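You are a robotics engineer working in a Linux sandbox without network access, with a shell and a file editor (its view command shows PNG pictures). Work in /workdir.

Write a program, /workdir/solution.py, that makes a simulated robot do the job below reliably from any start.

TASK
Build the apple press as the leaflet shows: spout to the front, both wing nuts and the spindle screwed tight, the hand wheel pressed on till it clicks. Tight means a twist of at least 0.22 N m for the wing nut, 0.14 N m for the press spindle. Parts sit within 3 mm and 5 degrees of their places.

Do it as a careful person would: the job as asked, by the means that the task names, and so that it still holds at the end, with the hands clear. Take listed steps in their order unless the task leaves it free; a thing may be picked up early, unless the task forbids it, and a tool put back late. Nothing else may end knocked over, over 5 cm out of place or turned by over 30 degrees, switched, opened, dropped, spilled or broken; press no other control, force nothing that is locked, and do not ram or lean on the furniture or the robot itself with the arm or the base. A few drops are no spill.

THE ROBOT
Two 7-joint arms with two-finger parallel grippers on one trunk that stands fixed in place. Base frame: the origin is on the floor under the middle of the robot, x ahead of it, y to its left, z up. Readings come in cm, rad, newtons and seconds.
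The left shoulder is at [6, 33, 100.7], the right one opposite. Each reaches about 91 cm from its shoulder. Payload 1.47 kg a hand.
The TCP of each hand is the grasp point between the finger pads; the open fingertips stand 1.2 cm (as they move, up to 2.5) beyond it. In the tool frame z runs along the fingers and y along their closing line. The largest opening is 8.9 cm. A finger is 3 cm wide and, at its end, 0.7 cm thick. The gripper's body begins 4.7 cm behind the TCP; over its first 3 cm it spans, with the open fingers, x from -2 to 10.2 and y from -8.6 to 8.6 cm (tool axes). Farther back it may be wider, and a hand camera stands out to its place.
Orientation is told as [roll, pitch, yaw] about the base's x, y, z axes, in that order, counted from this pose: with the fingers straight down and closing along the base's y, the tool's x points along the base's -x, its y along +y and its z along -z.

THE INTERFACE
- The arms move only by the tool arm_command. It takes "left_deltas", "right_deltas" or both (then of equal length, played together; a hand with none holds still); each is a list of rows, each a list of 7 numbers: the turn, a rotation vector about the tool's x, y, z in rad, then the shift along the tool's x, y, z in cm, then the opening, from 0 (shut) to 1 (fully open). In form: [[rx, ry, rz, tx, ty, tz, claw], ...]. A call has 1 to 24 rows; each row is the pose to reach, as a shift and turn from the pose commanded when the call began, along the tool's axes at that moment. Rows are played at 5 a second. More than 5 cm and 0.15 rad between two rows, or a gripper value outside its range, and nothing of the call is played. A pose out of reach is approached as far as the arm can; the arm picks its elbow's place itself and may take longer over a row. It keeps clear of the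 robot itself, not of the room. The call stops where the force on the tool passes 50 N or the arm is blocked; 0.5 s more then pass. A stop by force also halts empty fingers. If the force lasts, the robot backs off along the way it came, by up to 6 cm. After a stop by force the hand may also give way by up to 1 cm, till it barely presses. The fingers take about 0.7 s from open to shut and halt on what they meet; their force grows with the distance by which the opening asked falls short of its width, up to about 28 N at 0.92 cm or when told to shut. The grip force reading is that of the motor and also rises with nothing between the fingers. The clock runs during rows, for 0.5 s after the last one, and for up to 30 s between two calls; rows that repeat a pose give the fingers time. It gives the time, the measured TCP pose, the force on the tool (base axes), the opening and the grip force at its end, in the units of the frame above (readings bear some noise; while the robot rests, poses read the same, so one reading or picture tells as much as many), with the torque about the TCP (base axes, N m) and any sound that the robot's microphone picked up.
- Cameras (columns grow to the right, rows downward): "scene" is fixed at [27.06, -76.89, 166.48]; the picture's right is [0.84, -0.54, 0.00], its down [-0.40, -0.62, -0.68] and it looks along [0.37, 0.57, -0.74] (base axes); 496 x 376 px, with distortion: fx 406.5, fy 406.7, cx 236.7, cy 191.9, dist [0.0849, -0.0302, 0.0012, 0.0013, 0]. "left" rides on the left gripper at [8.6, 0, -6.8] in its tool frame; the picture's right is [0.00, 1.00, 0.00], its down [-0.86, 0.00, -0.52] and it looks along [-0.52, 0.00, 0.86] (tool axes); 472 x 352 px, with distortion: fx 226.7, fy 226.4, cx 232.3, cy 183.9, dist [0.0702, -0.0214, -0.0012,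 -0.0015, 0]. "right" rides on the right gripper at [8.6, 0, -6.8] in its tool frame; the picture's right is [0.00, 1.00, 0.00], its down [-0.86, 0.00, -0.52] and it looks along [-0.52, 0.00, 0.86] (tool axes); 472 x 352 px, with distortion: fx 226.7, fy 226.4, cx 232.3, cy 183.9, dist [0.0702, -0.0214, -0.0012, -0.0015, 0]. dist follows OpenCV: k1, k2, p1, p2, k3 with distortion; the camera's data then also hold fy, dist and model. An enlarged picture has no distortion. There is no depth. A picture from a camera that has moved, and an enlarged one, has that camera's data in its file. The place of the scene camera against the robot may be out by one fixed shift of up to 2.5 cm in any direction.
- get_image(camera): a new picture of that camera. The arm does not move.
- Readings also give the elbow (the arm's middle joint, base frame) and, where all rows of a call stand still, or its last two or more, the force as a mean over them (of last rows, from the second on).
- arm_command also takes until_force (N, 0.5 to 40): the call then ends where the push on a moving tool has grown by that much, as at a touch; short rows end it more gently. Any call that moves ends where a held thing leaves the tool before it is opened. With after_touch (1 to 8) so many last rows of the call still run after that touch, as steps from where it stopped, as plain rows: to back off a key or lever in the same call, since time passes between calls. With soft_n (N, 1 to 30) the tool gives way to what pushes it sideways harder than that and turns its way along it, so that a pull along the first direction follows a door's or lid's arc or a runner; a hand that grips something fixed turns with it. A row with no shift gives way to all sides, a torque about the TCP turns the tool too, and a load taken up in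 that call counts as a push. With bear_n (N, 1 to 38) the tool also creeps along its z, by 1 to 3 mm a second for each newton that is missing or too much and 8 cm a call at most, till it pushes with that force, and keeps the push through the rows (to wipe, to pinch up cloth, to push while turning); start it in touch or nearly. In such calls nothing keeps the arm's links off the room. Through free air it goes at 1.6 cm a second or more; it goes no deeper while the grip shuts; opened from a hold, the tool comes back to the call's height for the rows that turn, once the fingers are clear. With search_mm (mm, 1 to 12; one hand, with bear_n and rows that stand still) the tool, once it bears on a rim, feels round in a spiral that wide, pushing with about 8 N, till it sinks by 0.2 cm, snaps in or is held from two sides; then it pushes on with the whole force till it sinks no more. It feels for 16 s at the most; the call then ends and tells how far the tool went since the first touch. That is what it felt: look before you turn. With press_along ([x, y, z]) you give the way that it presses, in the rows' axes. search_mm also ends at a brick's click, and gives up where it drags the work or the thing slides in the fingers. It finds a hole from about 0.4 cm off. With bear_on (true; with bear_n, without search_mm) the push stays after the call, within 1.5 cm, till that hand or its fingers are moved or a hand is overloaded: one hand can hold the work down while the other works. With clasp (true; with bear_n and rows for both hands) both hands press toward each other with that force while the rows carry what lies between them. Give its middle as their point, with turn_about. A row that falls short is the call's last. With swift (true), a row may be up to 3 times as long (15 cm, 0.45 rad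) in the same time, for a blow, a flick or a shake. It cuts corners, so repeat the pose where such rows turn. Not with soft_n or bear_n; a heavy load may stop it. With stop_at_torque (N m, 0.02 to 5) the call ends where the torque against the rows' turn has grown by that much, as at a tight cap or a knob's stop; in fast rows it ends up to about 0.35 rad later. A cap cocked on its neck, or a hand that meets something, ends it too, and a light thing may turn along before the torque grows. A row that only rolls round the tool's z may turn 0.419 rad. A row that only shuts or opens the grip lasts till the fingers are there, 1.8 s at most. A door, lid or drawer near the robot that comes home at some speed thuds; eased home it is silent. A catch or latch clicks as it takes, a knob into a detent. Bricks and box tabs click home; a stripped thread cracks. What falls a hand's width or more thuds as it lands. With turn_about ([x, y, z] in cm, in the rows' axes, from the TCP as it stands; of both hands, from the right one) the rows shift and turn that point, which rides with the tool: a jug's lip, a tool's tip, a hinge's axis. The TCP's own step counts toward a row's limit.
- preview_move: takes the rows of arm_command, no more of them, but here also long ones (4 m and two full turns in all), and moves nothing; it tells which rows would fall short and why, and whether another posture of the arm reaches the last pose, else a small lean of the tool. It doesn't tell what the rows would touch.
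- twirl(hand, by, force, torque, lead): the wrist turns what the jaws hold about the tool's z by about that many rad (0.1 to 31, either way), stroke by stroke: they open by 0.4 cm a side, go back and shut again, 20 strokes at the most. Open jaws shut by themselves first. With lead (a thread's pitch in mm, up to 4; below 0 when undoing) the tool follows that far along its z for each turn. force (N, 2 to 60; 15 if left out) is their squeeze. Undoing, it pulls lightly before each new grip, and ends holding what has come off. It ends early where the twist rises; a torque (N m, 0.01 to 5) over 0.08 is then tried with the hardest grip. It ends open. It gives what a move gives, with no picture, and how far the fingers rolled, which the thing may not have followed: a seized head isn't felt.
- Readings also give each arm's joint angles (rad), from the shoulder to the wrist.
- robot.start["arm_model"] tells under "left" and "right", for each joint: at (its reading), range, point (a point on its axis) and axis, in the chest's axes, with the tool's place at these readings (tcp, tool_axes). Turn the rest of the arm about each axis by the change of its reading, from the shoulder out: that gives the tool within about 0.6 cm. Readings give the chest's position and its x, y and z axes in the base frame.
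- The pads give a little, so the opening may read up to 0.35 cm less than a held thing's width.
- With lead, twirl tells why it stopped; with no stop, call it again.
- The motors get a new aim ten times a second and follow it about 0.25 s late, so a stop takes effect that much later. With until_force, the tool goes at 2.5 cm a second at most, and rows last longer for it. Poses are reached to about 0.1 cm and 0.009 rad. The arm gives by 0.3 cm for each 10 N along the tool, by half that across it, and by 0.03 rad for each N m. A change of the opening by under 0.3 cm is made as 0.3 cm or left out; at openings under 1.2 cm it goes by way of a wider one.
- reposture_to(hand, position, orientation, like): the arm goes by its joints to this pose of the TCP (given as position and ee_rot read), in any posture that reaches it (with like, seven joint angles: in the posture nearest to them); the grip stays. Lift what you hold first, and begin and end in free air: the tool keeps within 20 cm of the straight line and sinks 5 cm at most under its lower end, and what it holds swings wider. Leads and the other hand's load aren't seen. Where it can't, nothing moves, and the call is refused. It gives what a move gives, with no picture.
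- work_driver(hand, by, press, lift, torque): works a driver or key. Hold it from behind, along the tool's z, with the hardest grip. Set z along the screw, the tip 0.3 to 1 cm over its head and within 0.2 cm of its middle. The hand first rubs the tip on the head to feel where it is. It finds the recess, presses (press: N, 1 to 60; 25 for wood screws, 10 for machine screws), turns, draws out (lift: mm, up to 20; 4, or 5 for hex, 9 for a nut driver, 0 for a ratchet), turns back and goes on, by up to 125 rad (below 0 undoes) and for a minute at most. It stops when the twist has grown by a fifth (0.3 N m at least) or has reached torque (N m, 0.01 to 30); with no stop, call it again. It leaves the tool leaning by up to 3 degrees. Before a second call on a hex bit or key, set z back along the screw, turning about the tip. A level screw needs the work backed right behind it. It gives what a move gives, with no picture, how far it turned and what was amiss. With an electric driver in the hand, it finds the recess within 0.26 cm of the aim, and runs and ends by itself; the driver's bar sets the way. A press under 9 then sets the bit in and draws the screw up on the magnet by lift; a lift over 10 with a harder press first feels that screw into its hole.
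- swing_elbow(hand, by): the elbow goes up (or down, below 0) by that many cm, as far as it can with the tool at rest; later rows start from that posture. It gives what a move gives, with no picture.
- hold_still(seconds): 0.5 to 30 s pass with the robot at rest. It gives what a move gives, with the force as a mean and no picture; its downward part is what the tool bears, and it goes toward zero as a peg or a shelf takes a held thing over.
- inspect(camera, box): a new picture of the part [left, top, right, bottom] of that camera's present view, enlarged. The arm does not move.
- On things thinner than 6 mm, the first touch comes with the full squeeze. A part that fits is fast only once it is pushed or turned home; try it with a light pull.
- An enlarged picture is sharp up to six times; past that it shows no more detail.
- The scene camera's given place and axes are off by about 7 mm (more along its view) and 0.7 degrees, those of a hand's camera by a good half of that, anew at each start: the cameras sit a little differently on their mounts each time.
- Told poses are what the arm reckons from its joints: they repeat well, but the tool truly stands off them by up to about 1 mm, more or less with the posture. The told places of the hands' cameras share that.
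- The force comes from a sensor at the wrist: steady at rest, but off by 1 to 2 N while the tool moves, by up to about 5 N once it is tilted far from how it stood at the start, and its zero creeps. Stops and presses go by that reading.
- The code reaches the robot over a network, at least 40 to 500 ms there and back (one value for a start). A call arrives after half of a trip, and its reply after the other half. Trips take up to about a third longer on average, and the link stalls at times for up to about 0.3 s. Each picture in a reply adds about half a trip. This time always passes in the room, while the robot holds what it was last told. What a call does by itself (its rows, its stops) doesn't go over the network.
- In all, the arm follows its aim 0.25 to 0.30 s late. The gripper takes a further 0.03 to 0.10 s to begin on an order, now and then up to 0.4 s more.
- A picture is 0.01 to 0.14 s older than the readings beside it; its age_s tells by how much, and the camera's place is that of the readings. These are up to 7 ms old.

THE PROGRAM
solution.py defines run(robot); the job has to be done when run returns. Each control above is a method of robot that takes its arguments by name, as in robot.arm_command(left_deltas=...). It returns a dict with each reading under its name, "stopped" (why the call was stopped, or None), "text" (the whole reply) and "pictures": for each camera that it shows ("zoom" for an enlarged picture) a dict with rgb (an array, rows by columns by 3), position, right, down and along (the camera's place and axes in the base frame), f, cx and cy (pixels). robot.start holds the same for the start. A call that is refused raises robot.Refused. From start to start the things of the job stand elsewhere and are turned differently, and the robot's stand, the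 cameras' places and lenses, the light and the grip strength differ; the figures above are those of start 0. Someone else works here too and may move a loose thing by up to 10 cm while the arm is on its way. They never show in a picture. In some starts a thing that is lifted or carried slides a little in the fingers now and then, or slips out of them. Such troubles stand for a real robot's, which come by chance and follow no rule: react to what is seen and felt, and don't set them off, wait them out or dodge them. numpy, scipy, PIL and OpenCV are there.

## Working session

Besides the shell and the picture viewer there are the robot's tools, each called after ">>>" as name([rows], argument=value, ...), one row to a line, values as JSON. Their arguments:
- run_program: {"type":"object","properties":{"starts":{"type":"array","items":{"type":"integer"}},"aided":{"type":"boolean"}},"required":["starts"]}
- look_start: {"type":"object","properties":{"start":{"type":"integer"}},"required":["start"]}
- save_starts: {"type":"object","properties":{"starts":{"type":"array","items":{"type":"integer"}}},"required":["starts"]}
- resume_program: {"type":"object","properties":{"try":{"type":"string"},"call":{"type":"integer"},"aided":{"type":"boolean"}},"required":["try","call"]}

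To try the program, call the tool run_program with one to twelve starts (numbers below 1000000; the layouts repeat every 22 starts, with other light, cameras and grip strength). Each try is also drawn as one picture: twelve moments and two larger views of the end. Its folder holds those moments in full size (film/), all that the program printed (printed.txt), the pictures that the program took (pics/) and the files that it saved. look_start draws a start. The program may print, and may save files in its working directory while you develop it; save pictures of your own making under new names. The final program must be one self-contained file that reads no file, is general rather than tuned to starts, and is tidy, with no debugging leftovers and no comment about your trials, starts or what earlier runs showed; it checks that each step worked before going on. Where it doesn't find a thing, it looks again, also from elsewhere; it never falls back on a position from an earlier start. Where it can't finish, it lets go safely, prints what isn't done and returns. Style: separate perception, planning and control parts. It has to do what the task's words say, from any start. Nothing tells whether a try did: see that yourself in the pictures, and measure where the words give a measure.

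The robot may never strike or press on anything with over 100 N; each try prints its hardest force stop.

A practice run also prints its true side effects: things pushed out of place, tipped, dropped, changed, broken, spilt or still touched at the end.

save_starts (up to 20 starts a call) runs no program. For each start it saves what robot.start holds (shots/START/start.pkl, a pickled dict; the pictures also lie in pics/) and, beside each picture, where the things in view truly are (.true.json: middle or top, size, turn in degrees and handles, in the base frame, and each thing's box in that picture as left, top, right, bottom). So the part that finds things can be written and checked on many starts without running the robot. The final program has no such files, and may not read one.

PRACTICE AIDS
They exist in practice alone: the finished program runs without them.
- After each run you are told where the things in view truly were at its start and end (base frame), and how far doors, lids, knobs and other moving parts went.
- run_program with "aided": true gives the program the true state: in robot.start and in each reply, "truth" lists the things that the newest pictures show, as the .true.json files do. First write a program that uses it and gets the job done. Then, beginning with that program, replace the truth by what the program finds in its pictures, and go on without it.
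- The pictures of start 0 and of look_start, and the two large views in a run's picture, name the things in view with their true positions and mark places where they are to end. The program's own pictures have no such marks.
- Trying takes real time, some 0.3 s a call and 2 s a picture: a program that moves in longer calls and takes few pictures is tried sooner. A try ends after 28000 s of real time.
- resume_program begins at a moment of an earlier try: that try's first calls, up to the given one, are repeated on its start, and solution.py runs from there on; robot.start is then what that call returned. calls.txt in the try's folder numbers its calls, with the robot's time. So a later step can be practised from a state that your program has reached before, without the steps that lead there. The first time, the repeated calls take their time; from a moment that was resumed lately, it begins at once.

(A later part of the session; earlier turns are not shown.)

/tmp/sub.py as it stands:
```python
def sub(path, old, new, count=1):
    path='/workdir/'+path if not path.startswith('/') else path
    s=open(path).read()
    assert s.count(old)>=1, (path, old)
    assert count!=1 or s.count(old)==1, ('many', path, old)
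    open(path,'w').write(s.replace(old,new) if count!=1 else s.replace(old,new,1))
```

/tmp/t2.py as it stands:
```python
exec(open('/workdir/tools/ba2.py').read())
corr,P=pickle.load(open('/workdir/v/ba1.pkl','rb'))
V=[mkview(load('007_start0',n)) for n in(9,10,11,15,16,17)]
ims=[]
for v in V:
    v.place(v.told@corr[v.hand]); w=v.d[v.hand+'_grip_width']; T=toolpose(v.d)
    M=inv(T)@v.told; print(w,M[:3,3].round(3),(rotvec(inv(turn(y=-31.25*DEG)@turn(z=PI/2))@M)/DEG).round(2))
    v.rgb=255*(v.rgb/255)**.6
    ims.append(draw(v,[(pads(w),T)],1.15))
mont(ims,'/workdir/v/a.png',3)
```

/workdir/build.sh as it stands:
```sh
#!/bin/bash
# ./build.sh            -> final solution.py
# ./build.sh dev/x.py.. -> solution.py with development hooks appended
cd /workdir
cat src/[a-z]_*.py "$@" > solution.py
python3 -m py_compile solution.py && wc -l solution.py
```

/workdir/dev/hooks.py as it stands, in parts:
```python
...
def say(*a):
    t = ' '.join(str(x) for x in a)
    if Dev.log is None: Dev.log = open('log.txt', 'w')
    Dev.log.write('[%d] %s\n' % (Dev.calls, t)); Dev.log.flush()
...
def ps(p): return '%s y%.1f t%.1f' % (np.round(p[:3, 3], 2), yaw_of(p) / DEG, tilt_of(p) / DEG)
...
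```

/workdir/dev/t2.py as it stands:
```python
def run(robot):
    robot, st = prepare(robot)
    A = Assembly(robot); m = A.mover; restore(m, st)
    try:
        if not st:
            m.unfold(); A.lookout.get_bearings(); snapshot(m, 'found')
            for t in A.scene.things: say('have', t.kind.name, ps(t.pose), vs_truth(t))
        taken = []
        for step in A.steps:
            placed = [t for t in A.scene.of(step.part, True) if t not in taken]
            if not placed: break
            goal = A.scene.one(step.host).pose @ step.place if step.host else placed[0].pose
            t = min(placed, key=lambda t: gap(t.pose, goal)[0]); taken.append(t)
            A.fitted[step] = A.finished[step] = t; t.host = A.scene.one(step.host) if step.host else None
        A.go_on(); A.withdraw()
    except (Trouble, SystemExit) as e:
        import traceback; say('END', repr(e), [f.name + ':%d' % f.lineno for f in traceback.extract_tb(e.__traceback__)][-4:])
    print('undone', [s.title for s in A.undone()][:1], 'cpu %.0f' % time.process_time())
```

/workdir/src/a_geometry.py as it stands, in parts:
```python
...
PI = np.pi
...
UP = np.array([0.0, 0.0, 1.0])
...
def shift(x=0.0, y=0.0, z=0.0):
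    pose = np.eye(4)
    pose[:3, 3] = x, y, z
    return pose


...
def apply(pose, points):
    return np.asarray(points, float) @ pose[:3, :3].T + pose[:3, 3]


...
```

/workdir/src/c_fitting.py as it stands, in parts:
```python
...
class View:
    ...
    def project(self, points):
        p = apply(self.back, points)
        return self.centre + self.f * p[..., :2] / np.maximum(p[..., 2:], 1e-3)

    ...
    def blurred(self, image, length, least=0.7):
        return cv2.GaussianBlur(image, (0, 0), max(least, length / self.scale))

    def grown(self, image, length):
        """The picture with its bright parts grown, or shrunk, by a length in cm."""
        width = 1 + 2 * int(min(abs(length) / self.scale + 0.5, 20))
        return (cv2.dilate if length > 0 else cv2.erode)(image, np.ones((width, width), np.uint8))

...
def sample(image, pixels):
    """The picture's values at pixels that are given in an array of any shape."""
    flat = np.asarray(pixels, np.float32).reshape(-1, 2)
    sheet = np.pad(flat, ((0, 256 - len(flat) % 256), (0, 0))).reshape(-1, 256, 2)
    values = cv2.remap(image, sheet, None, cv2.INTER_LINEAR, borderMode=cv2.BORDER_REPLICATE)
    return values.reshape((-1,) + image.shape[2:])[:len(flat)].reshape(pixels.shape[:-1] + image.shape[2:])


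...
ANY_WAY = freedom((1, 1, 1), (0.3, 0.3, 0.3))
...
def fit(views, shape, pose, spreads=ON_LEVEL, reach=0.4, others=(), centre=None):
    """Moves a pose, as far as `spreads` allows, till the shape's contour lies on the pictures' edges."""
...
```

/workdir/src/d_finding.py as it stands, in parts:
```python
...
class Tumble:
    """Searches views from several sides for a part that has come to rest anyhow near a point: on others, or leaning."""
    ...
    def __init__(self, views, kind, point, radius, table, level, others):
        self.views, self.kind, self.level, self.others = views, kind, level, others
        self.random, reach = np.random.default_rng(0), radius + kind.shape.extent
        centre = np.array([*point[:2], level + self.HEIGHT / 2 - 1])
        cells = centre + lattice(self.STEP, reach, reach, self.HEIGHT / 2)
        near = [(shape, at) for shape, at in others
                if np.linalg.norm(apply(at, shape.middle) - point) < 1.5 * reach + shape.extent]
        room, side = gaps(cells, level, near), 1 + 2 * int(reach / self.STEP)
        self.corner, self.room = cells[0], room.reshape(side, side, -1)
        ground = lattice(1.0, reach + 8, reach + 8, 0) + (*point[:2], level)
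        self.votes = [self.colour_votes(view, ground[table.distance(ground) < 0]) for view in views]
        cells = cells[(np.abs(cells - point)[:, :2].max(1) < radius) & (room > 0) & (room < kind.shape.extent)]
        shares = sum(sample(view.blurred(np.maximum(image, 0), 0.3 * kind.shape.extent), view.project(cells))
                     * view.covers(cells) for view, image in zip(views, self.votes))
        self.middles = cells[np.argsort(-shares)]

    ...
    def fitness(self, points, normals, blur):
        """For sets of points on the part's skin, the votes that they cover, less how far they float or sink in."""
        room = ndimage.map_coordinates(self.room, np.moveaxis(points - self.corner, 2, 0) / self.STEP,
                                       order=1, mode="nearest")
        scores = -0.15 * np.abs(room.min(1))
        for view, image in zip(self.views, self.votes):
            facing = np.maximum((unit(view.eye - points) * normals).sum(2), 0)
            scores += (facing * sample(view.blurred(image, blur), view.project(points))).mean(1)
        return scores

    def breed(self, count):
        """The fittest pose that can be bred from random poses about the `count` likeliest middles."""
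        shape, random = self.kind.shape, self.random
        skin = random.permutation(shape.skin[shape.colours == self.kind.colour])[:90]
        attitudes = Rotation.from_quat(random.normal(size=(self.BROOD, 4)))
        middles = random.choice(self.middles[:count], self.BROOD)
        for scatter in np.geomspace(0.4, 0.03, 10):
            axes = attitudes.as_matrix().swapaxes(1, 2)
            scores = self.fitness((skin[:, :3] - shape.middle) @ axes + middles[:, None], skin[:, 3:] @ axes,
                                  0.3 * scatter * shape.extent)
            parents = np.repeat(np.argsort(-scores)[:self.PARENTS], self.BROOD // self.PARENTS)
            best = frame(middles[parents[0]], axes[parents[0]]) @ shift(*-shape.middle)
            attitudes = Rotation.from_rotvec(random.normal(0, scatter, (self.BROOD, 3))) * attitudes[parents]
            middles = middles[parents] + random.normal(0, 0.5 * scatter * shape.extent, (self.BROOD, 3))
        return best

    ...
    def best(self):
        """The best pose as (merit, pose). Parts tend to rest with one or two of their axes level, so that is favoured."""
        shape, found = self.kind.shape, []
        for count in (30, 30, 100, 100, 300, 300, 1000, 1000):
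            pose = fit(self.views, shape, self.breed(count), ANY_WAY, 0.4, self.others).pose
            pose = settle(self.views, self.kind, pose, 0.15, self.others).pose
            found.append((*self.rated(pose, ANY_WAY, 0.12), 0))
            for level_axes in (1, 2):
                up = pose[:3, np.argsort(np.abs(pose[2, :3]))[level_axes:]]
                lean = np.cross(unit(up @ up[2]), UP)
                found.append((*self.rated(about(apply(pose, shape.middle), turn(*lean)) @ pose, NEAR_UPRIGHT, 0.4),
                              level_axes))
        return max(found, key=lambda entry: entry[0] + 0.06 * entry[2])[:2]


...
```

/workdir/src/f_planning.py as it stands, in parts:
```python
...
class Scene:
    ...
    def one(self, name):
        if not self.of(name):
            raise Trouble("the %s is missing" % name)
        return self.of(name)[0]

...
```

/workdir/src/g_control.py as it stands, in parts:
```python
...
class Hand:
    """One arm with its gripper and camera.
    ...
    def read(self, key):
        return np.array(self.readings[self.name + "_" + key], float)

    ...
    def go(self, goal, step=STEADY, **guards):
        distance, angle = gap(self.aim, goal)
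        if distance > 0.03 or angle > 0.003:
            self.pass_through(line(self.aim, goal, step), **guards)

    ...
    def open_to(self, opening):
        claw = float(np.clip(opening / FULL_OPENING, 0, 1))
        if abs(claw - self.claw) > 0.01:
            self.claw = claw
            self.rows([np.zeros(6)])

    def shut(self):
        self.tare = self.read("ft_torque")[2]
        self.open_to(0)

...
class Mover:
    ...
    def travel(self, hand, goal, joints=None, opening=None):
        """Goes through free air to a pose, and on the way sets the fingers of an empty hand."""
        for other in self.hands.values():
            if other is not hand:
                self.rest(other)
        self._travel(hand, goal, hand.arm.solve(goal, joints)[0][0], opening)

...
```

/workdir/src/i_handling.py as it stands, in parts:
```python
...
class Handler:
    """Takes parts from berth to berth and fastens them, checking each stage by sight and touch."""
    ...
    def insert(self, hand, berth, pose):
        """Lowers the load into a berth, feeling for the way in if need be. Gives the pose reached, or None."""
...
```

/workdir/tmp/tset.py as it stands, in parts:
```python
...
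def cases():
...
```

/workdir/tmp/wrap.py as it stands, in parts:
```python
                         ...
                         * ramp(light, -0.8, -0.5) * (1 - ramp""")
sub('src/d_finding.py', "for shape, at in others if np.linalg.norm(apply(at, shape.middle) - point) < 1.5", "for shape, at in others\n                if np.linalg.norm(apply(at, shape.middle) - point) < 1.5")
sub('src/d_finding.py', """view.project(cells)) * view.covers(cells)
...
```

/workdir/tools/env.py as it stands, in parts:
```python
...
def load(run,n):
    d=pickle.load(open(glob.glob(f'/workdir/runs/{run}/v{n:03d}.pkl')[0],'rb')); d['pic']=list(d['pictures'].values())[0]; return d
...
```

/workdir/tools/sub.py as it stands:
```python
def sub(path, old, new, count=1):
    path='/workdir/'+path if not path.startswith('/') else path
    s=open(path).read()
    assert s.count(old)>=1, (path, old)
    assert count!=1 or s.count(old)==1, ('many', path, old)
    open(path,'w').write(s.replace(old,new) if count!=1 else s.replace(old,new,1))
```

```bash
cd /workdir && cat > tmp/ed.py <<'EOF'
import sys
sys.path.insert(0,'tools')
from sub import sub
f='src/d_finding.py'
sub(f,"self.random, reach = np.random.default_rng(0), radius + kind.shape.extent","self.random, reach = np.random.default_rng(), radius + kind.shape.extent")
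sub(f,"sample(view.blurred(image, blur), view.project(points))","sample(view.blurred(view.grown(image, blur), blur), view.project(points))")
sub(f,'''    def breed(self, count):
        """The fittest pose that can be bred from random poses about the `count` likeliest middles."""
''','''    def breed(self, count, stance):
        """The fittest pose that can be bred from poses about the `count` likeliest middles, in a stance or anyhow."""
''')
sub(f,'''        attitudes = Rotation.from_quat(random.normal(size=(self.BROOD, 4)))
''','''        if stance is None:
            attitudes = Rotation.from_quat(random.normal(size=(self.BROOD, 4)))
        else:
            attitudes = Rotation.from_rotvec(random.uniform(-PI, PI, (self.BROOD, 1)) * UP) * Rotation.from_matrix(stance[:3, :3])
''')
sub(f,'''        """The best pose as (merit, pose). Parts tend to rest with one or two of their axes level, so that is favoured."""
        shape, found = self.kind.shape, []
        for count in (30, 30, 100, 100, 300, 300, 1000, 1000):
            pose = fit(self.views, shape, self.breed(count), ANY_WAY, 0.4, self.others).pose
''','''        """The best pose as (merit, pose). The lean of a small part is hard to see, so level axes are favoured."""
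        shape, found, stances = self.kind.shape, [], itertools.cycle(stance for stance, _ in self.kind.stances)
        starts = [(count, None) for count in (30, 100, 100, 300, 300, 1000, 3000)]
        starts += zip((300, 1000, 1000, 3000, 10000, 30000), stances)
        for start in starts:
            pose = fit(self.views, shape, self.breed(*start), ANY_WAY, 0.4, self.others).pose
''')
sub(f,"entry[0] + 0.06 * entry[2]","entry[0] + min(0.06, 0.25 / shape.extent) * entry[2]")
EOF
python3 tmp/ed.py; cat > tmp/g14.py <<'EOF'
exec(open('tmp/tset.py').read())
sel=int(sys.argv[1])
for i,(tag,vs,kind,p,tab,lev,oth) in enumerate(cases()):
    if i%2!=sel: continue
    t=time.time(); val,pose=Tumble(vs,kind,p,12,tab,lev,oth).best()
    print(tag,kind.name,'%.2f'%val,apply(pose,kind.shape.middle),pose[2,:3],'%.0fs'%(time.time()-t),flush=True)
EOF
(timeout 550 python3 tmp/g14.py 0 > tmp/o0.txt 2>&1 & timeout 550 python3 tmp/g14.py 1 > tmp/o1.txt 2>&1; wait); sort tmp/o0.txt tmp/o1.txt; cat src/g_control.py | sed -n '/^class Mover/,$p'
```

```text
046_296 stave 0.89 [73.07  21.171 74.451] [ 0.002 -1.     0.003] 8s
046_327 stave 0.97 [57.881 14.695 76.43 ] [-0.  1.  0.] 9s
046_349 stave 0.97 [64.111 19.797 75.908] [-0.     0.933 -0.359] 8s
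047_475 stave 0.91 [57.879 20.695 77.267] [-0.004 -0.943  0.334] 8s
048_298 stave 0.78 [54.454  6.89  75.54 ] [ 0.001 -0.974 -0.226] 9s
048_329 stave 0.92 [59.917 21.01  77.569] [ 1.     0.005 -0.001] 9s
049_298 stave 0.84 [58.835  6.823 76.941] [ 0.948  0.    -0.319] 9s
049_329 stave 0.77 [64.393 15.728 75.666] [-0.001 -0.964 -0.265] 8s
050_298 stave 0.78 [55.131  8.488 75.96 ] [ 0.001  0.924 -0.381] 9s
050_329 stave 0.85 [57.001 16.076 77.259] [ 0.    -0.972 -0.237] 9s
050_651 stave 0.92 [55.516 12.537 76.29 ] [-0.002  1.    -0.001] 8s
051_start44_474 hoop 0.95 [ 85.261 -52.931  74.751] [ 0.004 -0.004  1.   ] 13s
051_start44_650 nut 0.64 [ 59.631 -35.797  74.93 ] [0.019 1.    0.017] 9s
051_start46_180 disc 0.89 [ 88.084 -35.912  75.546] [-0.002 -0.011  1.   ] 11s
051_start48_447 plate 0.87 [74.363  2.502 77.052] [ 0.001 -0.001  1.   ] 11s
052_start53_671 spindle 0.53 [ 59.483 -32.597  75.338] [0.024 1.    0.007] 12s
053_670 nut 0.77 [ 60.04  -36.705  75.127] [0.004 0.015 1.   ] 10s
14_223 pan 0.81 [66.493 -4.96  77.273] [-0.085  0.046  0.995] 30s
14_265 pan 0.80 [66.491 -4.956 77.179] [-0.085  0.055  0.995] 30s
14_314 pan 0.83 [66.518 -4.955 77.144] [-0.088  0.067  0.994] 29s
14_367 pan 0.82 [66.717 -4.877 77.286] [-0.096  0.027  0.995] 28s
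14_407 pan 0.80 [66.548 -4.909 77.153] [-0.08   0.069  0.994] 29s
14_455 pan 0.82 [66.511 -4.929 77.175] [-0.088  0.069  0.994] 29s
class Mover:
    """Moves the hands about the scene, one at a time, while the other rests at its side."""

    def __init__(self, robot):
        self.readings, self.sounds = dict(robot.start), []
        chest = frame(robot.start["chest position"], robot.start["chest axes"])
        arms = {name: Arm(robot.start["arm_model"][name], chest) for name in ("right", "left")}
        self.hands = {name: Hand(robot, self.readings, self.sounds, name, arm) for name, arm in arms.items()}
        self.scene = Scene()
        self.planner = Planner(arms, self.scene)

    def heard_snap(self):
        return any("snap" in sound or "click" in sound for sound in self.sounds)

    def unfold(self):
        """Brings both arms to rest, in the kind of posture that the planner reckons with."""
        for hand in self.hands.values():
            hand.take_posture(hand.rest, hand.arm.solve(hand.rest)[0][0])

    def rest(self, hand):
        if gap(hand.pose, hand.rest)[0] > 3:
            self._travel(hand, hand.rest, hand.arm.solve(hand.rest)[0][0])

    def travel(self, hand, goal, joints=None, opening=None):
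        """Goes through free air to a pose, and on the way sets the fingers of an empty hand."""
        for other in self.hands.values():
            if other is not hand:
                self.rest(other)
        self._travel(hand, goal, hand.arm.solve(goal, joints)[0][0], opening)

    def _travel(self, hand, goal, joints, opening=None):
        arriving = hand.balls if opening is None else hand_with(opening)
        out, postures, into = self.planner.route(hand.name, (hand.aim, hand.joints, hand.balls),
                                                 (goal, joints, arriving), [hand.load])
        hand.go(out, STEADY if hand.load else 2 * STEADY)
        if opening is not None:
            hand.claw = min(1.0, opening / FULL_OPENING)
        for first, last in zip(postures, postures[1:]):
            hand.swing(first, last)
        if np.abs(hand.joints - postures[-1]).max() > 0.5:
            hand.take_posture(into, postures[-1])
        hand.go(goal, STEADY, until_force=KNOCK)
```

```bash
cd /workdir && cat > dev/t11.py <<'EOF'
DROPS = {'pan': [(1.0, 3.5, 6)], 'disc': [(2.0, -2.5, 3.0), (0, -3, 3)], 'hoop': [(1.5, 1.5, 2.0), (0, 2, 2)], 'plate': [(2.0, -2.0, 2.0), (0, -2, 2)]}
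_insert = Handler.insert
def insert(self, hand, berth, pose):
    name = hand.load.kind.name
    if berth.host and name in DROPS:
        for d in DROPS.pop(name):
            try: self.mover.travel(hand, shift(*self.scene.one('base').pose[:3, :3] @ d) @ hand.aim, hand.joints)
            except Lost: raise
            except Trouble as e: say('no drop', e); continue
            say('DROP', name, ps(hand.load.pose))
            hand.open_to(hand.span + 2.2); hand.call('hold_still', seconds=1.5); hand.go(shift(z=1.0) @ hand.aim); hand.shut()
    return _insert(self, hand, berth, pose)
Handler.insert = insert
_call = Hand.call
def call(self, *a, **k):
    try: return _call(self, *a, **k)
    except Lost as e: DROPS.pop(e.thing.kind.name, None); raise
Hand.call = call
MAX_TROUBLES, LAST = 9, 'pressing_plate'
EOF
./build.sh dev/hooks.py dev/t2.py dev/t11.py && python3 -c "import solution"
```

```text
2971 solution.py
```

>>> run_program(starts=[14], aided=true)

```text
start 14: the program ran to its end; ended at 1220 s after 488 calls; force stops 0; side effects: none; picture: runs/057_start14/film.png
truly, at the start (base frame, cm): apple press base middle [73.1, -6.5, 82.9], turned -86.0 degrees; juice pan middle [76.5, 21.1, 75.2], turned 67.0 degrees; basket disc middle [77.9, -31.5, 75.6], turned -94.0 degrees; basket stave middle [54.0, 28.1, 78.3], turned -91.0 degrees; basket stave middle [53.9, 23.5, 78.3], turned -91.0 degrees; basket stave middle [53.8, 18.9, 78.3], turned -91.0 degrees; basket stave middle [53.7, 14.3, 78.3], turned -91.0 degrees; basket stave middle [60.4, 28.0, 78.3], turned -91.0 degrees; basket stave middle [60.3, 23.4, 78.3], turned -91.0 degrees; basket stave middle [60.2, 18.8, 78.3], turned -91.0 degrees; basket stave middle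 [60.1, 14.2, 78.3], turned -91.0 degrees; basket hoop middle [75.2, -53.6, 74.8], turned -145.0 degrees; pressing plate middle [78.6, 44.6, 77.1], turned -44.0 degrees; cross beam middle [56.1, -6.0, 75.6], turned -104.0 degrees; brass spacer middle [52.3, -37.1, 76.0], turned 169.0 degrees; brass spacer middle [52.2, -24.2, 76.0], turned -48.0 degrees
truly, at the end (base frame, cm): apple press base middle [63.2, -7.9, 82.9], turned -96.0 degrees; juice pan middle [60.3, -8.8, 77.3], turned -75.0 degrees; basket disc middle [62.2, -7.0, 78.4], turned -26.0 degrees; basket stave middle [58.0, -8.3, 81.7], turned -71.0 degrees; basket stave middle [67.3, -5.2, 80.6], turned -71.0 degrees; basket stave middle [66.8, -9.0, 80.9], turned -116.0 degrees; basket stave middle [64.7, -2.3, 80.6], turned 154.0 degrees; basket stave middle [60.4, -11.0, 81.7], turned -26.0 degrees; basket stave middle [58.3, -4.7, 81.4], turned 64.0 degrees; basket stave middle [63.9, -11.2, 81.3], turned -161.0 degrees; basket stave middle [60.8, -2.0, 81.0], turned -161.0 degrees; basket hoop middle [84.7, -5.2, 74.8], turned -35.0 degrees; pressing plate middle [78.6, 44.6, 77.1], turned -44.0 degrees; cross beam middle [64.0, 42.1, 75.6], turned -30.0 degrees; brass spacer middle [52.3, -37.1, 76.0], turned 169.0 degrees; brass spacer middle [52.2, -24.2, 76.0], turned -48.0 degrees
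basket disc: the disc slipped
basket hoop: the hoop slipped
basket hoop: the disc is not where it was
basket hoop: no way to move the hoop
basket hoop: no way to move the hoop
basket hoop: no way to move the hoop
basket hoop: no way to move the hoop
basket hoop: no way to move the hoop
basket hoop: no way to move the hoop
undone ['basket hoop'] cpu 188
```

```bash
cd /workdir; grep -v 'travel\|arm_command\|reposture\|hold_still\|inspect' runs/057_start14/log.txt | sed -n '/juice pan/,/stave 2/p' | cut -c1-210
```

```text
[158] ===== juice pan cpu 47
[158] routable pan c3.6 left w0.5 t8>8 [75.01 21.7  74.  ] y67.7 t0.0 -> [63.3  -7.89 75.29] y-96.5 t0.0 base
[167] refit pan sup 0.72 n553 [-0.055 -0.068  0.   ] [ 0.   -0.   -0.96] err [-0.07 -0.1  -0.  ] yaw -0.3 (true tilt 0)
[172] grasp pan sup 0.56 n273 tool-frame [-0.065  0.001  0.002] [0.02 0.02 0.42] w 0.36 err [0.08 0.   0.62] yaw 0.1 (true tilt 4)
[178] no drop no free route for the left hand
[179] grasp pan sup 0.52 n271 tool-frame [-0.034  0.    -0.   ] [ 0.   -0.04  0.2 ] w 0.36 err [-0.16 -0.17  0.72] yaw 0.4 (true tilt 5)
[180] refit base sup 0.36 n93 [-0.103 -0.032 -0.004] [0.   0.   0.15] err [ 0.   -0.02  0.05] yaw -0.3 (true tilt 0)
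[182] lower pan proud 0.00 [-0.029 -0.009  0.001] [-0.01  0.08  0.13] [ 0.  -0.2 -1.7] [ 0.05 -0.02 -0.02] err [-0.12  0.04 -0.01] yaw -0.2 (true tilt 0)
[185] refit pan sup 0.80 n566 [ 0.043 -0.067  0.   ] [0.  0.  0.4] err [-0.05 -0.02 -0.01] yaw 0.1 (true tilt 0)
[185] fit_part misfit [ 0.043 -0.067  0.   ] [0.  0.  0.4]
[188] refit base sup 0.63 n685 [ 0.007 -0.024  0.   ] [0.   0.   0.17] err [ 0.01 -0.05  0.05] yaw -0.2 (true tilt 0)
[188] compare pan [0.04 0.01] y0.2 true [0.06 0.1 ]
[188] SNAPSHOT juice_pan
[188] ===== basket disc cpu 53
[188] routable disc c1.1 right w3.2 t8>8 [ 77.99 -31.42  74.  ] y131.1 t0.0 -> [63.2  -7.97 75.69] y173.9 t0.0 pan
[194] refit disc sup 0.93 n420 [-0.094 -0.055  0.   ] [-0.   -0.   -0.06] err [-0.    0.02 -0.  ] yaw 0.1 (true tilt 0)
[199] grasp disc sup 0.92 n325 tool-frame [-0.014 -0.01  -0.009] [ 0.06 -0.2   0.13] w 3.15 err [ 0.03  0.06 -0.03] yaw -0.2 (true tilt 0)
[205] DROP disc [60.43 -9.7  81.34] y173.8 t0.2
[209] TROUBLE Lost('the disc slipped') ['open_to:2043', 'rows:1967', 'call:2968', 'call:1961']
[218] tumble disc 0.91 [62.17 -8.69 76.14] y125.5 t4.7 [62.084 -8.786 77.739] [ 0.02  -0.079  0.997] [([62.1, -8.9, 77.8], -54.0, 5)]
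[218] look_near disc lacks 0
[218] ===== basket disc cpu 74
[218] routable disc c0.0 right w3.2 t5>0 [62.17 -8.69 76.14] y-9.7 t4.7 -> [63.2  -7.97 75.69] y-6.1 t0.0 pan
[221] refit disc sup 0.86 n425 [-0.019 -0.079  0.   ] [ 0.   -0.    0.01] err [-0.03  0.04 -0.06] yaw -0.6 (true tilt 5)
[226] grasp disc sup 0.96 n348 tool-frame [ 0.048  0.008 -0.114] [-0.15  0.11 -0.03] w 3.15 err [0.01 0.   0.06] yaw -0.6 (true tilt 5)
[230] grasp disc sup 0.97 n348 tool-frame [-0.004 -0.001  0.   ] [-0.02 -0.03  0.01] w 3.15 err [-0.02  0.03  0.02] yaw -0.2 (true tilt 0)
[231] refit pan sup 0.77 n362 [0.024 0.052 0.008] [ 0.  0. -0.] err [ 0.03  0.06 -0.01] yaw -0.1 (true tilt 0)
[233] lower disc proud 0.05 [0.02  0.057 0.05 ] [ 0.24 -0.02 -0.07] [-0.6  0.3  0.2] [-0.13 -0.16  0.  ] err [0.04 0.04 0.04] yaw -0.2 (true tilt 0)
[236] refit disc sup 0.94 n432 [0.034 0.06  0.   ] [-0.   -0.   -0.02] err [ 0.06  0.05 -0.01] yaw -0.1 (true tilt 0)
[236] fit_part misfit [0.034 0.06  0.   ] [ 0.   -0.   -0.02]
[239] refit base sup 0.67 n674 [0.095 0.102 0.   ] [0.   0.   0.08] err [0.1  0.08 0.05] yaw -0.2 (true tilt 0)
[239] compare pan [ 0.05 -0.04] y0.3 true [ 0.07 -0.  ]; disc [-0.03 -0.01] y0.2 true [0. 0.]
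[239] SNAPSHOT basket_disc
[239] ===== stave 1 cpu 77
[239] routable stave c1.0 left w0.8 t22>22 [60.1  14.05 74.6 ] y88.2 t0.0 -> [63.72 -3.02 76.29] y-6.2 t0.0 disc
[246] refit stave sup 0.99 n105 [-0.033  0.042  0.   ] [0.   0.   0.41] err [-0.03 -0.11  0.05] yaw -0.4 (true tilt 0)
[251] grasp stave sup 0.97 n81 tool-frame [ 0.034 -0.014  0.003] [0.06 0.05 0.07] w 0.8 err [-0.02 -0.12 -0.01] yaw -0.5 (true tilt 0)
[257] grasp stave sup 0.50 n81 tool-frame [-0.186 -0.002  0.463] [ 0.01 -0.01  0.02] w 0.8 err [-0.08 -0.04 -0.09] yaw -0.0 (true tilt 2)
[258] refit disc sup 0.94 n347 [ 0.034 -0.069 -0.022] [-0.   0.   0.1] err [ 0.02 -0.06 -0.03] yaw -0.1 (true tilt 0)
[261] lower stave proud 1.13 [-0.     0.036  1.128] [0.1  0.12 0.05] [ 0.1 -0.3  0.7] [0.05 0.03 0.05] err [-0.15 -0.06 -0.05] yaw -0.0 (true tilt 2)
[262] seek [63.36 -3.13 76.28] y-6.0 t0.2[ 0.1 -0.2  0.2] [0.05 0.05 0.05]
[266] refit stave sup 0.90 n105 [ 0.133 -0.044  0.   ] [ 0.   -0.    0.09] err [-0.03 -0.03  0.02] yaw 0.0 (true tilt 0)
[266] fit_part misfit [ 0.133 -0.044  0.   ] [-0.    0.    0.09]
[266] SNAPSHOT stave_1
[266] ===== stave 2 cpu 82
```

View /workdir/runs/057_start14/film.png

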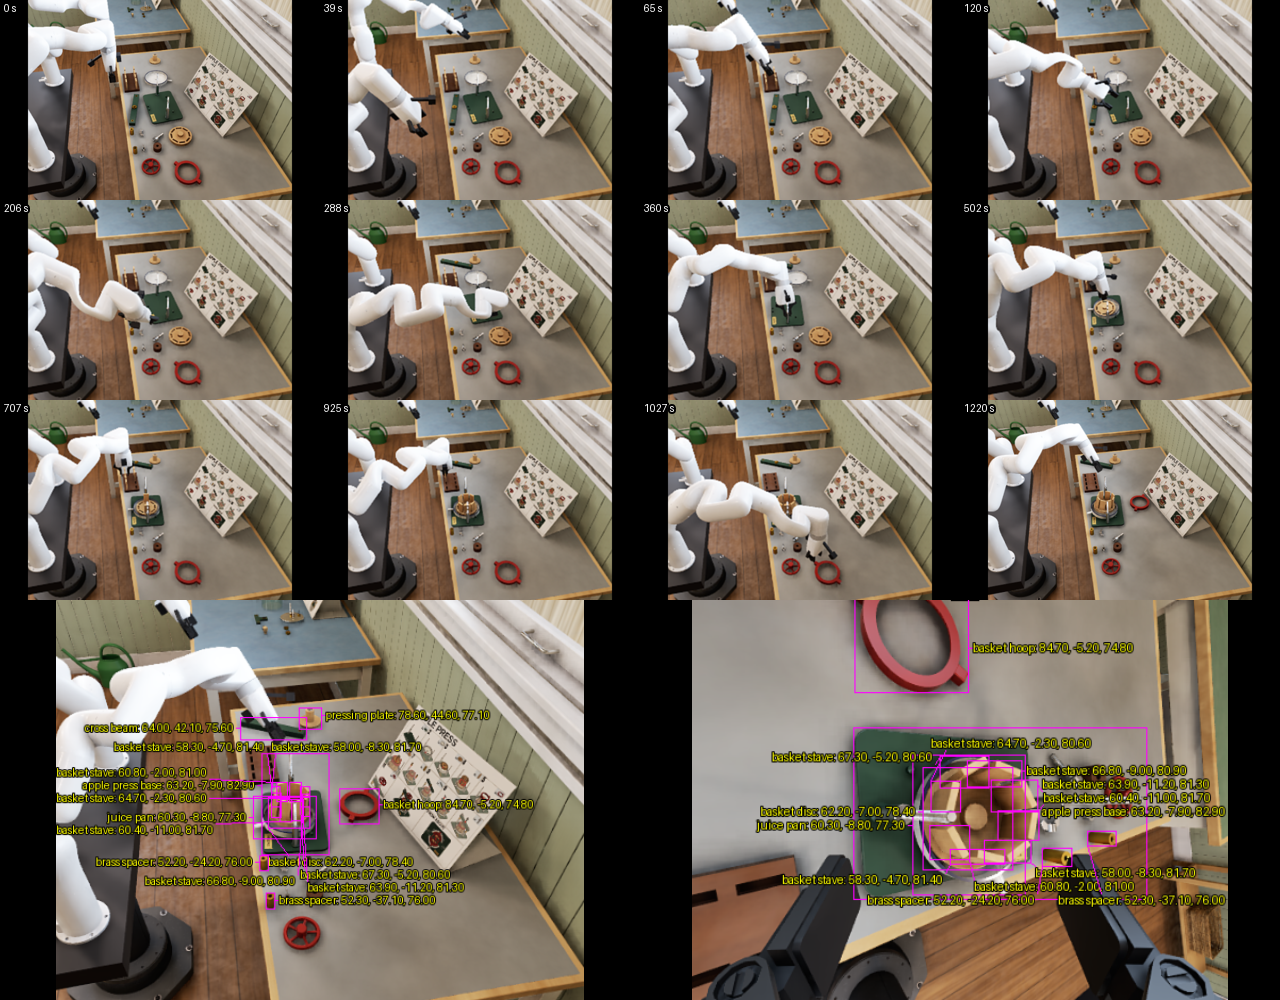

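```bash
cd /workdir && grep -v 'reposture\|hold_still\|inspect' runs/057_start14/log.txt | sed -n '/SNAPSHOT stave_8/,$p' | cut -c1-230 | head -60; n=$(grep -m1 'DROP hoop' runs/057_start14/log.txt | tr -d '[]' | cut -d' ' -f1); awk -v n=$n -F'[][]' '$2>=n-8 && $2<=n+8' runs/057_start14/full.txt | cut -c1-230; grep -H 'grasp pan' runs/05*/log.txt runs/04[01]*/log.txt | sed 's/runs\///; s/\/log.txt//' | cut -c1-190 | sed 's/tool-frame//'
```

```text
[415] SNAPSHOT stave_8
[415] ===== basket hoop cpu 116
[415] routable hoop c1.4 right w1.6 t0>0 [ 75.33 -53.55  74.  ] y35.1 t0.0 -> [63.1  -7.89 82.38] y84.2 t0.0 disc
[417] travel left [ 40.   49.5 112. ] calls 2 miss [ 0.08  -0.063  0.03 ] [0.1  0.02 0.14] dq 0.37
[419] travel right [ 70.9 -47.2  81.7] calls 2 miss [-0.021 -0.034 -0.089] [ 0.03  0.16 -0.17] dq 0.04
[420] refit hoop sup 0.80 n203 [-0.1    0.021  0.   ] [ 0.    0.   -0.07] err [0.03 0.07 0.01] yaw 0.0 (true tilt 0)
[425] grasp hoop sup 0.94 n180 tool-frame [ 0.022 -0.027 -0.062] [ 0.01  0.44 -0.2 ] w 1.6 err [-0.03  0.07  0.04] yaw 0.3 (true tilt 0)
[428] travel right [55.4 -7.1 88. ] calls 3 miss [-0.04  -0.013 -0.087] [0.02 0.13 0.04] dq 0.27
[429] travel right [56.8 -8.8 89.9] calls 1 miss [-0.025 -0.036 -0.06 ] [0.02 0.13 0.04] dq 0.00
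[429] DROP hoop [64.4  -9.57 87.19] y84.2 t0.1
[433] TROUBLE Lost('the hoop slipped') ['open_to:2043', 'rows:1967', 'call:2968', 'call:1961']
[436] travel right [ 60.6 -10.2  99.7] calls 1 miss [-0.047  0.032 -0.059] [-0.33 -0.09 -0.32] dq 0.26
[438] travel right [ 70.5 -16.9  98.2] calls 1 miss [-0.029  0.006 -0.09 ] [-0.11 -0.24  0.12] dq 0.08
[441] travel right [62.9  3.8 96.3] calls 2 miss [ 0.     0.065 -0.085] [ 0.02  0.23 -0.06] dq 0.10
[442] tumble hoop 0.88 [ 64.1  -10.55  80.92] y75.9 t53.9 [ 64.285 -11.179  81.397] [0.764 0.263 0.59 ] [([64.2, -11.2, 81.4], -105.0, 54)]
[442] look_near hoop lacks 0
[442] ===== basket hoop cpu 143
[442] routable hoop c6.6 right w1.6 t50>15 [ 64.1  -10.55  80.92] y75.9 t53.9 -> [63.1  -7.89 82.38] y84.2 t0.0 disc
[446] travel right [ 56.7 -17.1  87.8] calls 4 miss [ 0.041  0.025 -0.031] [0.05 0.09 0.22] dq 0.31
[447] refit hoop sup 0.82 n151 [-0.036  0.019  0.   ] [-0.    0.   -0.22] err [ 0.05  0.04 -0.  ] yaw 0.7 (true tilt 54)
[452] grasp hoop sup 0.81 n195 tool-frame [-0.041  0.154  0.004] [-0.14 -1.14  1.15] w 1.63 err [ 0.04 -0.07  0.02] yaw -1.2 (true tilt 53)
[455] travel right [55.  -7.1 87.8] calls 3 miss [-0.059  0.07   0.211] [-0.22 -1.27  0.24] dq 0.43
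[456] grasp hoop sup 0.71 n200 tool-frame [-0.289 -0.166  0.953] [-0.09 -6.94 -1.43] w 1.6 err [ 0.   -0.03 -0.02] yaw -0.3 (true tilt 6)
[457] refit disc sup 0.15 n189 [-0.499  0.447 -0.   ] [-0.  0. -0.] err [ 0.3  -0.34 -1.22] yaw 21.1 (true tilt 10)
[457] TROUBLE Lost('the disc is not where it was') ['insert:2964', 'insert:2453', 'aim:2433', 'check_host:2345']
[461] travel right [ 80. -12.  81.] calls 3 miss [-0.06   0.02  -0.098] [ 0.11  0.66 -0.22] dq 0.50
[463] arm_command {'until_force': 5.0} -> stopped in row 6 (right hand): TOUCH
[466] travel right [81.3 -7.1 99.7] calls 2 miss [0.098 0.051 0.011] [-0.15  0.07 -0.29] dq 0.40
[470] travel right [ 67.5  -3.  103.2] calls 3 miss [-0.022  0.02  -0.033] [-0.12 -0.15 -0.06] dq 0.03
[472] travel right [ 78.  -21.1 103.2] calls 1 miss [ 0.032 -0.054 -0.043] [0.12 0.13 0.11] dq 0.21
[473] tumble hoop 0.96 [84.77 -5.11 74.  ] y-34.7 t0.3 [84.768 -5.116 74.805] [0.003 0.004 1.   ] []
[474] travel right [ 81.   -5.8 100.5] calls 1 miss [-0.035  0.056  0.011] [-0.1   0.01  0.06] dq 0.23
[475] study hoop True [84.77 -5.12 74.  ] y145.3 t0.0
[475] look_near hoop lacks 0
[476] travel right [ 59.4  -8.6 114.4] calls 1 miss [ 0.001  0.001 -0.059] [ 0.07  0.15 -0.11] dq 0.32
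[477] refit base sup 0.59 n696 [0.117 0.103 0.   ] [0.   0.   0.07] err [0.12 0.08 0.05] yaw -0.3 (true tilt 0)
[478] travel right [ 59.4  -8.5 105.5] calls 1 miss [-0.028  0.002  0.011] [-0.12 -0.17 -0.2 ] dq 0.30
[479] refit disc sup 0.20 n231 [-0.481  0.003  0.   ] [-0.    0.   -9.59] err [ 0.54 -0.78 -1.12] yaw 10.6 (true tilt 7)
[479] sight NOT SEEN disc
[480] travel right [69.9 -6.6 96.7] calls 1 miss [-0.008  0.008 -0.036] [-0.08 -0.2   0.  ] dq 0.18
[481] refit disc sup 0.22 n255 [ 0.309 -0.252  0.   ] [-0.    0.   -1.48] err [ 1.33 -1.04 -1.12] yaw 18.7 (true tilt 7)
[481] sight NOT SEEN disc
[482] travel right [ 59.9  -9.7 107.7] calls 1 miss [-0.046 -0.011  0.001] [-0.07 -0.08  0.05] dq 0.13
[484] travel right [ 71.5 -12.5  98.2] calls 1 miss [-0.065  0.014  0.01 ] [ 0.04 -0.17  0.12] dq 0.29
[487] travel right [61.7  5.5 96.3] calls 2 miss [-0.031 -0.054 -0.015] [0.05 0.   0.06] dq 0.36
[488] tumble disc 0.58 [62.12 -6.99 78.88] y172.5 t179.9 [62.118 -6.994 77.281] [ 0.001 -0.001 -1.   ] [([62.2, -7.0, 78.4], -26.0, 7)]
[488] look_near disc lacks 0
[488] ===== basket hoop cpu 188
[488] TROUBLE Trouble('no way to move the hoop') ['bring:2494', 'carry:2487', 'g:2893', 'routable:1624']
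[488] ===== basket hoop cpu 188
[488] TROUBLE Trouble('no way to move the hoop') ['bring:2494', 'carry:2487', 'g:2893', 'routable:1624']
[488] ===== basket hoop cpu 188
[488] TROUBLE Trouble('no way to move the hoop') ['bring:2494', 'carry:2487', 'g:2893', 'routable:1624']
[488] ===== basket hoop cpu 188
[488] TROUBLE Trouble('no way to move the hoop') ['bring:2494', 'carry:2487', 'g:2893', 'routable:1624']
[488] ===== basket hoop cpu 188
[488] TROUBLE Trouble('no way to move the hoop') ['bring:2494', 'carry:2487', 'g:2893', 'routable:1624']
[488] ===== basket hoop cpu 188
[488] TROUBLE Trouble('no way to move the hoop') ['bring:2494', 'carry:2487', 'g:2893', 'routable:1624']
[488] ===== basket hoop cpu 188
[421] t1026.5 r arm_ n3 [ 0.    -0.     0.001 -0.075  0.06  -0.009  0.45 ] -> [70.77, -47.26, 81.67] [0.002, -0.002, 2.18] w4.01 F[0.0, 0.5, -0.1] T[-0.08, 0.0, 0.01] g0.1
[422] t1030.5 r arm_ n17 [-0.   -0.   -0.    0.    0.    5.    0.45] -> [70.74, -47.26, 76.67] [0.002, -0.002, 2.178] w4.01 F[0.0, 0.5, 0.1] T[-0.08, 0.01, 0.01] g0.1
[423] t1032.1 r arm_ n3 [0. 0. 0. 0. 0. 0. 0.] -> [70.73, -47.26, 76.68] [0.002, -0.002, 2.178] w1.6 F[0.2, 0.5, 0.0] T[-0.09, 0.0, 0.02] g28.4
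[424] t1033.7 r arm_ n5 [-0.  -0.  -0.   0.   0.  -1.5  0. ] -> [70.71, -47.23, 78.17] [0.002, -0.005, 2.18] w1.6 F[-0.1, 0.7, -1.1] T[-0.05, 0.05, 0.01] g27.5
[426] t1040.0 r arm_ n13 [ -0.  -0.  -0.   0.  -0. -10.   0.] -> [70.75, -47.22, 88.18] [0.002, -0.003, 2.18] w1.6 F[-0.3, 0.6, -1.2] T[-0.01, 0.0, 0.01] g27.8
[427] t1045.4 r arm_ n24 [ -0.006  -0.008  -0.851 -41.686 -10.424 -13.729   0.   ] -> [55.47, -7.08, 101.91] [0.0, -0.017, 3.033] w1.6 F[-0.2, 0.9, -0.9] T[-0.14, 0.06, 0.01] g27.1
[428] t1052.0 r arm_ n16 [-0.     0.001  0.     0.154 -0.03  13.999  0.   ] -> [55.39, -7.11, 87.87] [0.002, -0.012, 3.033] w1.6 F[-0.2, 0.6, -1.0] T[-0.08, 0.06, 0.01] g28.0
[429] t1053.9 r arm_ n5 [ 0.     0.     0.     1.479  1.506 -2.011  0.   ] -> [56.73, -8.79, 89.89] [0.002, -0.012, 3.033] w1.6 F[-0.3, 0.6, -0.9] T[-0.09, 0.05, 0.01] g27.7
[430] t1055.3 r arm_ n3 [0.    0.    0.    0.    0.    0.    0.428] -> [56.75, -8.78, 89.92] [0.002, -0.012, 3.033] w3.84 F[-0.4, 0.7, 0.1] T[-0.1, -0.06, 0.02] g0.0
[432] t1058.7 r arm_ n4 [ 0.    -0.     0.    -0.01   0.002 -1.     0.428] -> [56.75, -8.78, 90.96] [0.002, -0.012, 3.033] w3.84 F[-0.1, 0.5, 0.2] T[-0.08, -0.01, 0.01] g0.1
[433] t1060.5 r arm_ n3 [0. 0. 0. 0. 0. 0. 0.] -> [56.75, -8.79, 90.95] [0.002, -0.012, 3.033] w0.0 F[-0.2, 0.5, 0.2] T[-0.08, -0.02, 0.01] g20.0
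[435] t1063.7 r arm_ n3 [0.   0.   0.   0.   0.   0.   0.27] -> [56.75, -8.78, 90.95] [0.002, -0.012, 3.033] w2.39 F[-0.2, 0.6, 0.3] T[-0.08, -0.02, 0.01] g0.0
[436] t1066.7 r arm_ n11 [ 0.078  0.554 -0.276  3.906  1.031 -8.804  1.   ] -> [60.58, -10.2, 99.65] [0.007, 0.546, -2.969] w8.87 F[-0.1, 0.8, 0.1] T[-0.1, 0.01, -0.04] g0.0
051_start44:[193] grasp pan sup 0.69 n228  [-0.035  0.002 -0.009] [-0.06 -0.24  0.16] w 0.44 
051_start44:[197] grasp pan sup 0.68 n247  [-0.001  0.006  0.843] [ 0.11  2.14 -0.06] w 0.44 
051_start44:[211] grasp pan sup 0.68 n224  [-0.069 -0.006 -0.011] [ 0.08 -0.25 -0.37] w 0.4 
051_start44:[216] grasp pan sup 0.68 n224  [-0.012 -0.003 -0.   ] [ 0.   -0.09 -0.05] w 0.4 
051_start46:[150] grasp pan sup 0.71 n261  [-0.017  0.002  0.134] [-0.13  0.78  0.07] w 0.32 
051_start46:[154] grasp pan sup 0.74 n261  [0.019 0.004 0.017] [-0.12  0.12  0.05] w 0.32 
051_start48:[213] grasp pan sup 0.70 n273  [-0.179  0.006 -0.007] [ 0.04 -0.04 -1.11] w 0.35 
051_start48:[217] grasp pan sup 0.74 n274  [-0.022 -0.002 -0.005] [ 0.04 -0.02 -0.11] w 0.35 
051_start49:[167] grasp pan sup 0.61 n246  [-0.01  -0.     0.013] [-0.09  0.1  -0.07] w 0.43 
051_start49:[175] grasp pan sup 0.64 n247  [-0.011 -0.007  0.077] [-0.08  0.3   0.03] w 0.43 
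052_start50:[173] grasp pan sup 0.67 n264  [-0.01  -0.004 -0.   ] [-0.  0.  0.] w 0.33 
052_start50:[177] grasp pan sup 0.74 n263  [-0.018 -0.005 -0.009] [ 0.05 -0.09 -0.04] w 0.33 
052_start51:[152] grasp pan sup 0.64 n249  [-0.064 -0.001 -0.005] [ 0.03 -0.04 -0.26] w 0.32 
052_start51:[158] grasp pan sup 0.68 n248  [-0.013 -0.001 -0.013] [ 0.08 -0.04 -0.02] w 0.32 
052_start52:[152] grasp pan sup 0.81 n243  [-0.092  0.003 -0.008] [ 0.06 -0.07 -0.51] w 0.37 
052_start52:[156] grasp pan sup 0.78 n243  [-0.012 -0.002 -0.008] [ 0.05 -0.05 -0.03] w 0.37 
052_start53:[219] grasp pan sup 0.63 n261  [ 0.035 -0.004  0.003] [-0.02  0.01  0.22] w 0.33 
052_start53:[224] grasp pan sup 0.70 n259  [ 0.    -0.006 -0.005] [ 0.03 -0.08  0.05] w 0.33 
057_start14:[172] grasp pan sup 0.56 n273  [-0.065  0.001  0.002] [0.02 0.02 0.42] w 0.36 err [0.08 0.   0.62] yaw 0.1 (true tilt 4)
057_start14:[179] grasp pan sup 0.52 n271  [-0.034  0.    -0.   ] [ 0.   -0.04  0.2 ] w 0.36 err [-0.16 -0.17  0.72] yaw 0.4 (true tilt 5)
040_start25:[169] grasp pan sup 0.75 n257  [-0.086 -0.002  0.111] [-0.09  0.58 -0.55] w 0.32 err [0.05 0.06 0.01] yaw -0.1 (true tilt 1)
040_start25:[173] grasp pan sup 0.79 n257  [0.012 0.002 0.017] [-0.12  0.08  0.04] w 0.32 err [ 0.02  0.1  -0.05] yaw -0.0 (true tilt 1)
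040_start26:[211] grasp pan sup 0.43 n268  [ 0.084 -0.     0.001] [-0.01  0.01  0.56] w 0.4 err [ 0.17 -0.29 -0.01] yaw -2.9 (true tilt 1)
040_start26:[215] grasp pan sup 0.64 n256  [-0.205  0.006 -0.875] [ 0.   -4.8   0.27] w 0.4 err [-0.04  0.01  0.85] yaw -3.9 (true tilt 0)
040_start26:[223] grasp pan sup 0.78 n263  [-0.203  0.004  0.578] [-0.02  1.55 -0.22] w 0.4 err [-0.08  0.07  0.13] yaw -2.8 (true tilt 1)
040_start27:[169] grasp pan sup 0.73 n290  [-0.002 -0.     0.029] [-0.21  0.23 -0.09] w 0.49 err [ 0.07 -0.06  0.02] yaw -0.0 (true tilt 0)
040_start27:[177] grasp pan sup 0.71 n279  [-0.054  0.004  0.376] [-0.18 -2.78  0.25] w 0.43 err [ 0.04 -0.01  0.04] yaw -0.5 (true tilt 3)
040_start29:[153] grasp pan sup 0.74 n279  [-0.06  -0.008 -0.022] [ 0.15 -0.23 -0.48] w 0.32 err [-0.02 -0.    0.1 ] yaw -0.4 (true tilt 1)
040_start29:[159] grasp pan sup 0.74 n279  [0.004 0.002 0.009] [-0.06  0.09 -0.01] w 0.32 err [-0.01  0.1   0.13] yaw 0.0 (true tilt 2)
040_start30:[153] grasp pan sup 0.74 n241  [-0.119 -0.001 -0.007] [ 0.05  0.03 -0.74] w 0.32 err [-0.06  0.03 -0.09] yaw 1.2 (true tilt 1)
040_start30:[157] grasp pan sup 0.74 n243  [ 0.014 -0.003 -0.004] [ 0.03 -0.03  0.12] w 0.32 err [-0.04  0.01 -0.16] yaw 1.1 (true tilt 1)
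040_start32:[165] grasp pan sup 0.69 n296  [-0.15  -0.005  0.006] [-0.05  0.01 -1.21] w 0.29 err [0.01 0.11 0.02] yaw -0.5 (true tilt 1)
040_start32:[181] grasp pan sup 0.69 n294  [-0.017 -0.001  0.009] [-0.06 -0.   -0.41] w 0.29 err [0.02 0.07 0.13] yaw -0.6 (true tilt 1)
040_start32:[187] grasp pan sup 0.72 n295  [-0.005  0.005  0.013] [-0.09  0.06 -0.19] w 0.32 err [0.13 0.05 0.09] yaw -0.3 (true tilt 1)
041_start31:[221] grasp pan sup 0.72 n220  [-0.026 -0.     0.   ] [ 0.01 -0.19 -0.28] w 0.31 err [ 0.01 -0.03  0.23] yaw -0.4 (true tilt 1)
041_start31:[225] grasp pan sup 0.68 n218  [-0.008  0.001  0.002] [-0.01 -0.14 -0.  ] w 0.31 err [-0.05  0.03  0.21] yaw 0.2 (true tilt 1)
041_start33:[168] grasp pan sup 0.79 n233  [ 0.025 -0.013 -0.015] [ 0.1  -0.11  0.19] w 0.3 err [ 0.   -0.08  0.02] yaw 0.0 (true tilt 0)
041_start33:[195] grasp pan sup 0.59 n271  [-0.184 -0.016  0.148] [0.12 0.94 1.36] w 0.3 err [0.06 0.05 0.45] yaw 0.8 (true tilt 4)
041_start33:[200] grasp pan sup 0.57 n271  [-0.002 -0.002  0.006] [0.05 0.04 0.04] w 0.3 err [-0.03 -0.13  0.47] yaw 0.7 (true tilt 4)
041_start45:[171] grasp pan sup 0.70 n241  [-0.028 -0.002 -0.003] [ 0.02 -0.14 -0.16] w 0.32 err [-0.01  0.09  0.16] yaw -0.5 (true tilt 1)
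041_start45:[190] grasp pan sup 0.66 n234  [-0.071  0.001  0.003] [-0.02  0.04 -0.78] w 0.32 err [0.02 0.03 0.38] yaw -0.4 (true tilt 4)
041_start45:[196] grasp pan sup 0.65 n236  [-0.003  0.001  0.004] [-0.03  0.06 -0.2 ] w 0.32 err [-0.01 -0.05  0.5 ] yaw -0.9 (true tilt 4)
041_start47:[169] grasp pan sup 0.74 n289  [-0.071  0.002  0.176] [-0.13  0.57 -0.3 ] w 0.32 err [-0.04 -0.01 -0.07] yaw -0.4 (true tilt 1)
041_start47:[173] grasp pan sup 0.77 n288  [0.006 0.003 0.018] [-0.13  0.12 -0.01] w 0.32 err [-0.03  0.03 -0.02] yaw 0.2 (true tilt 1)
```

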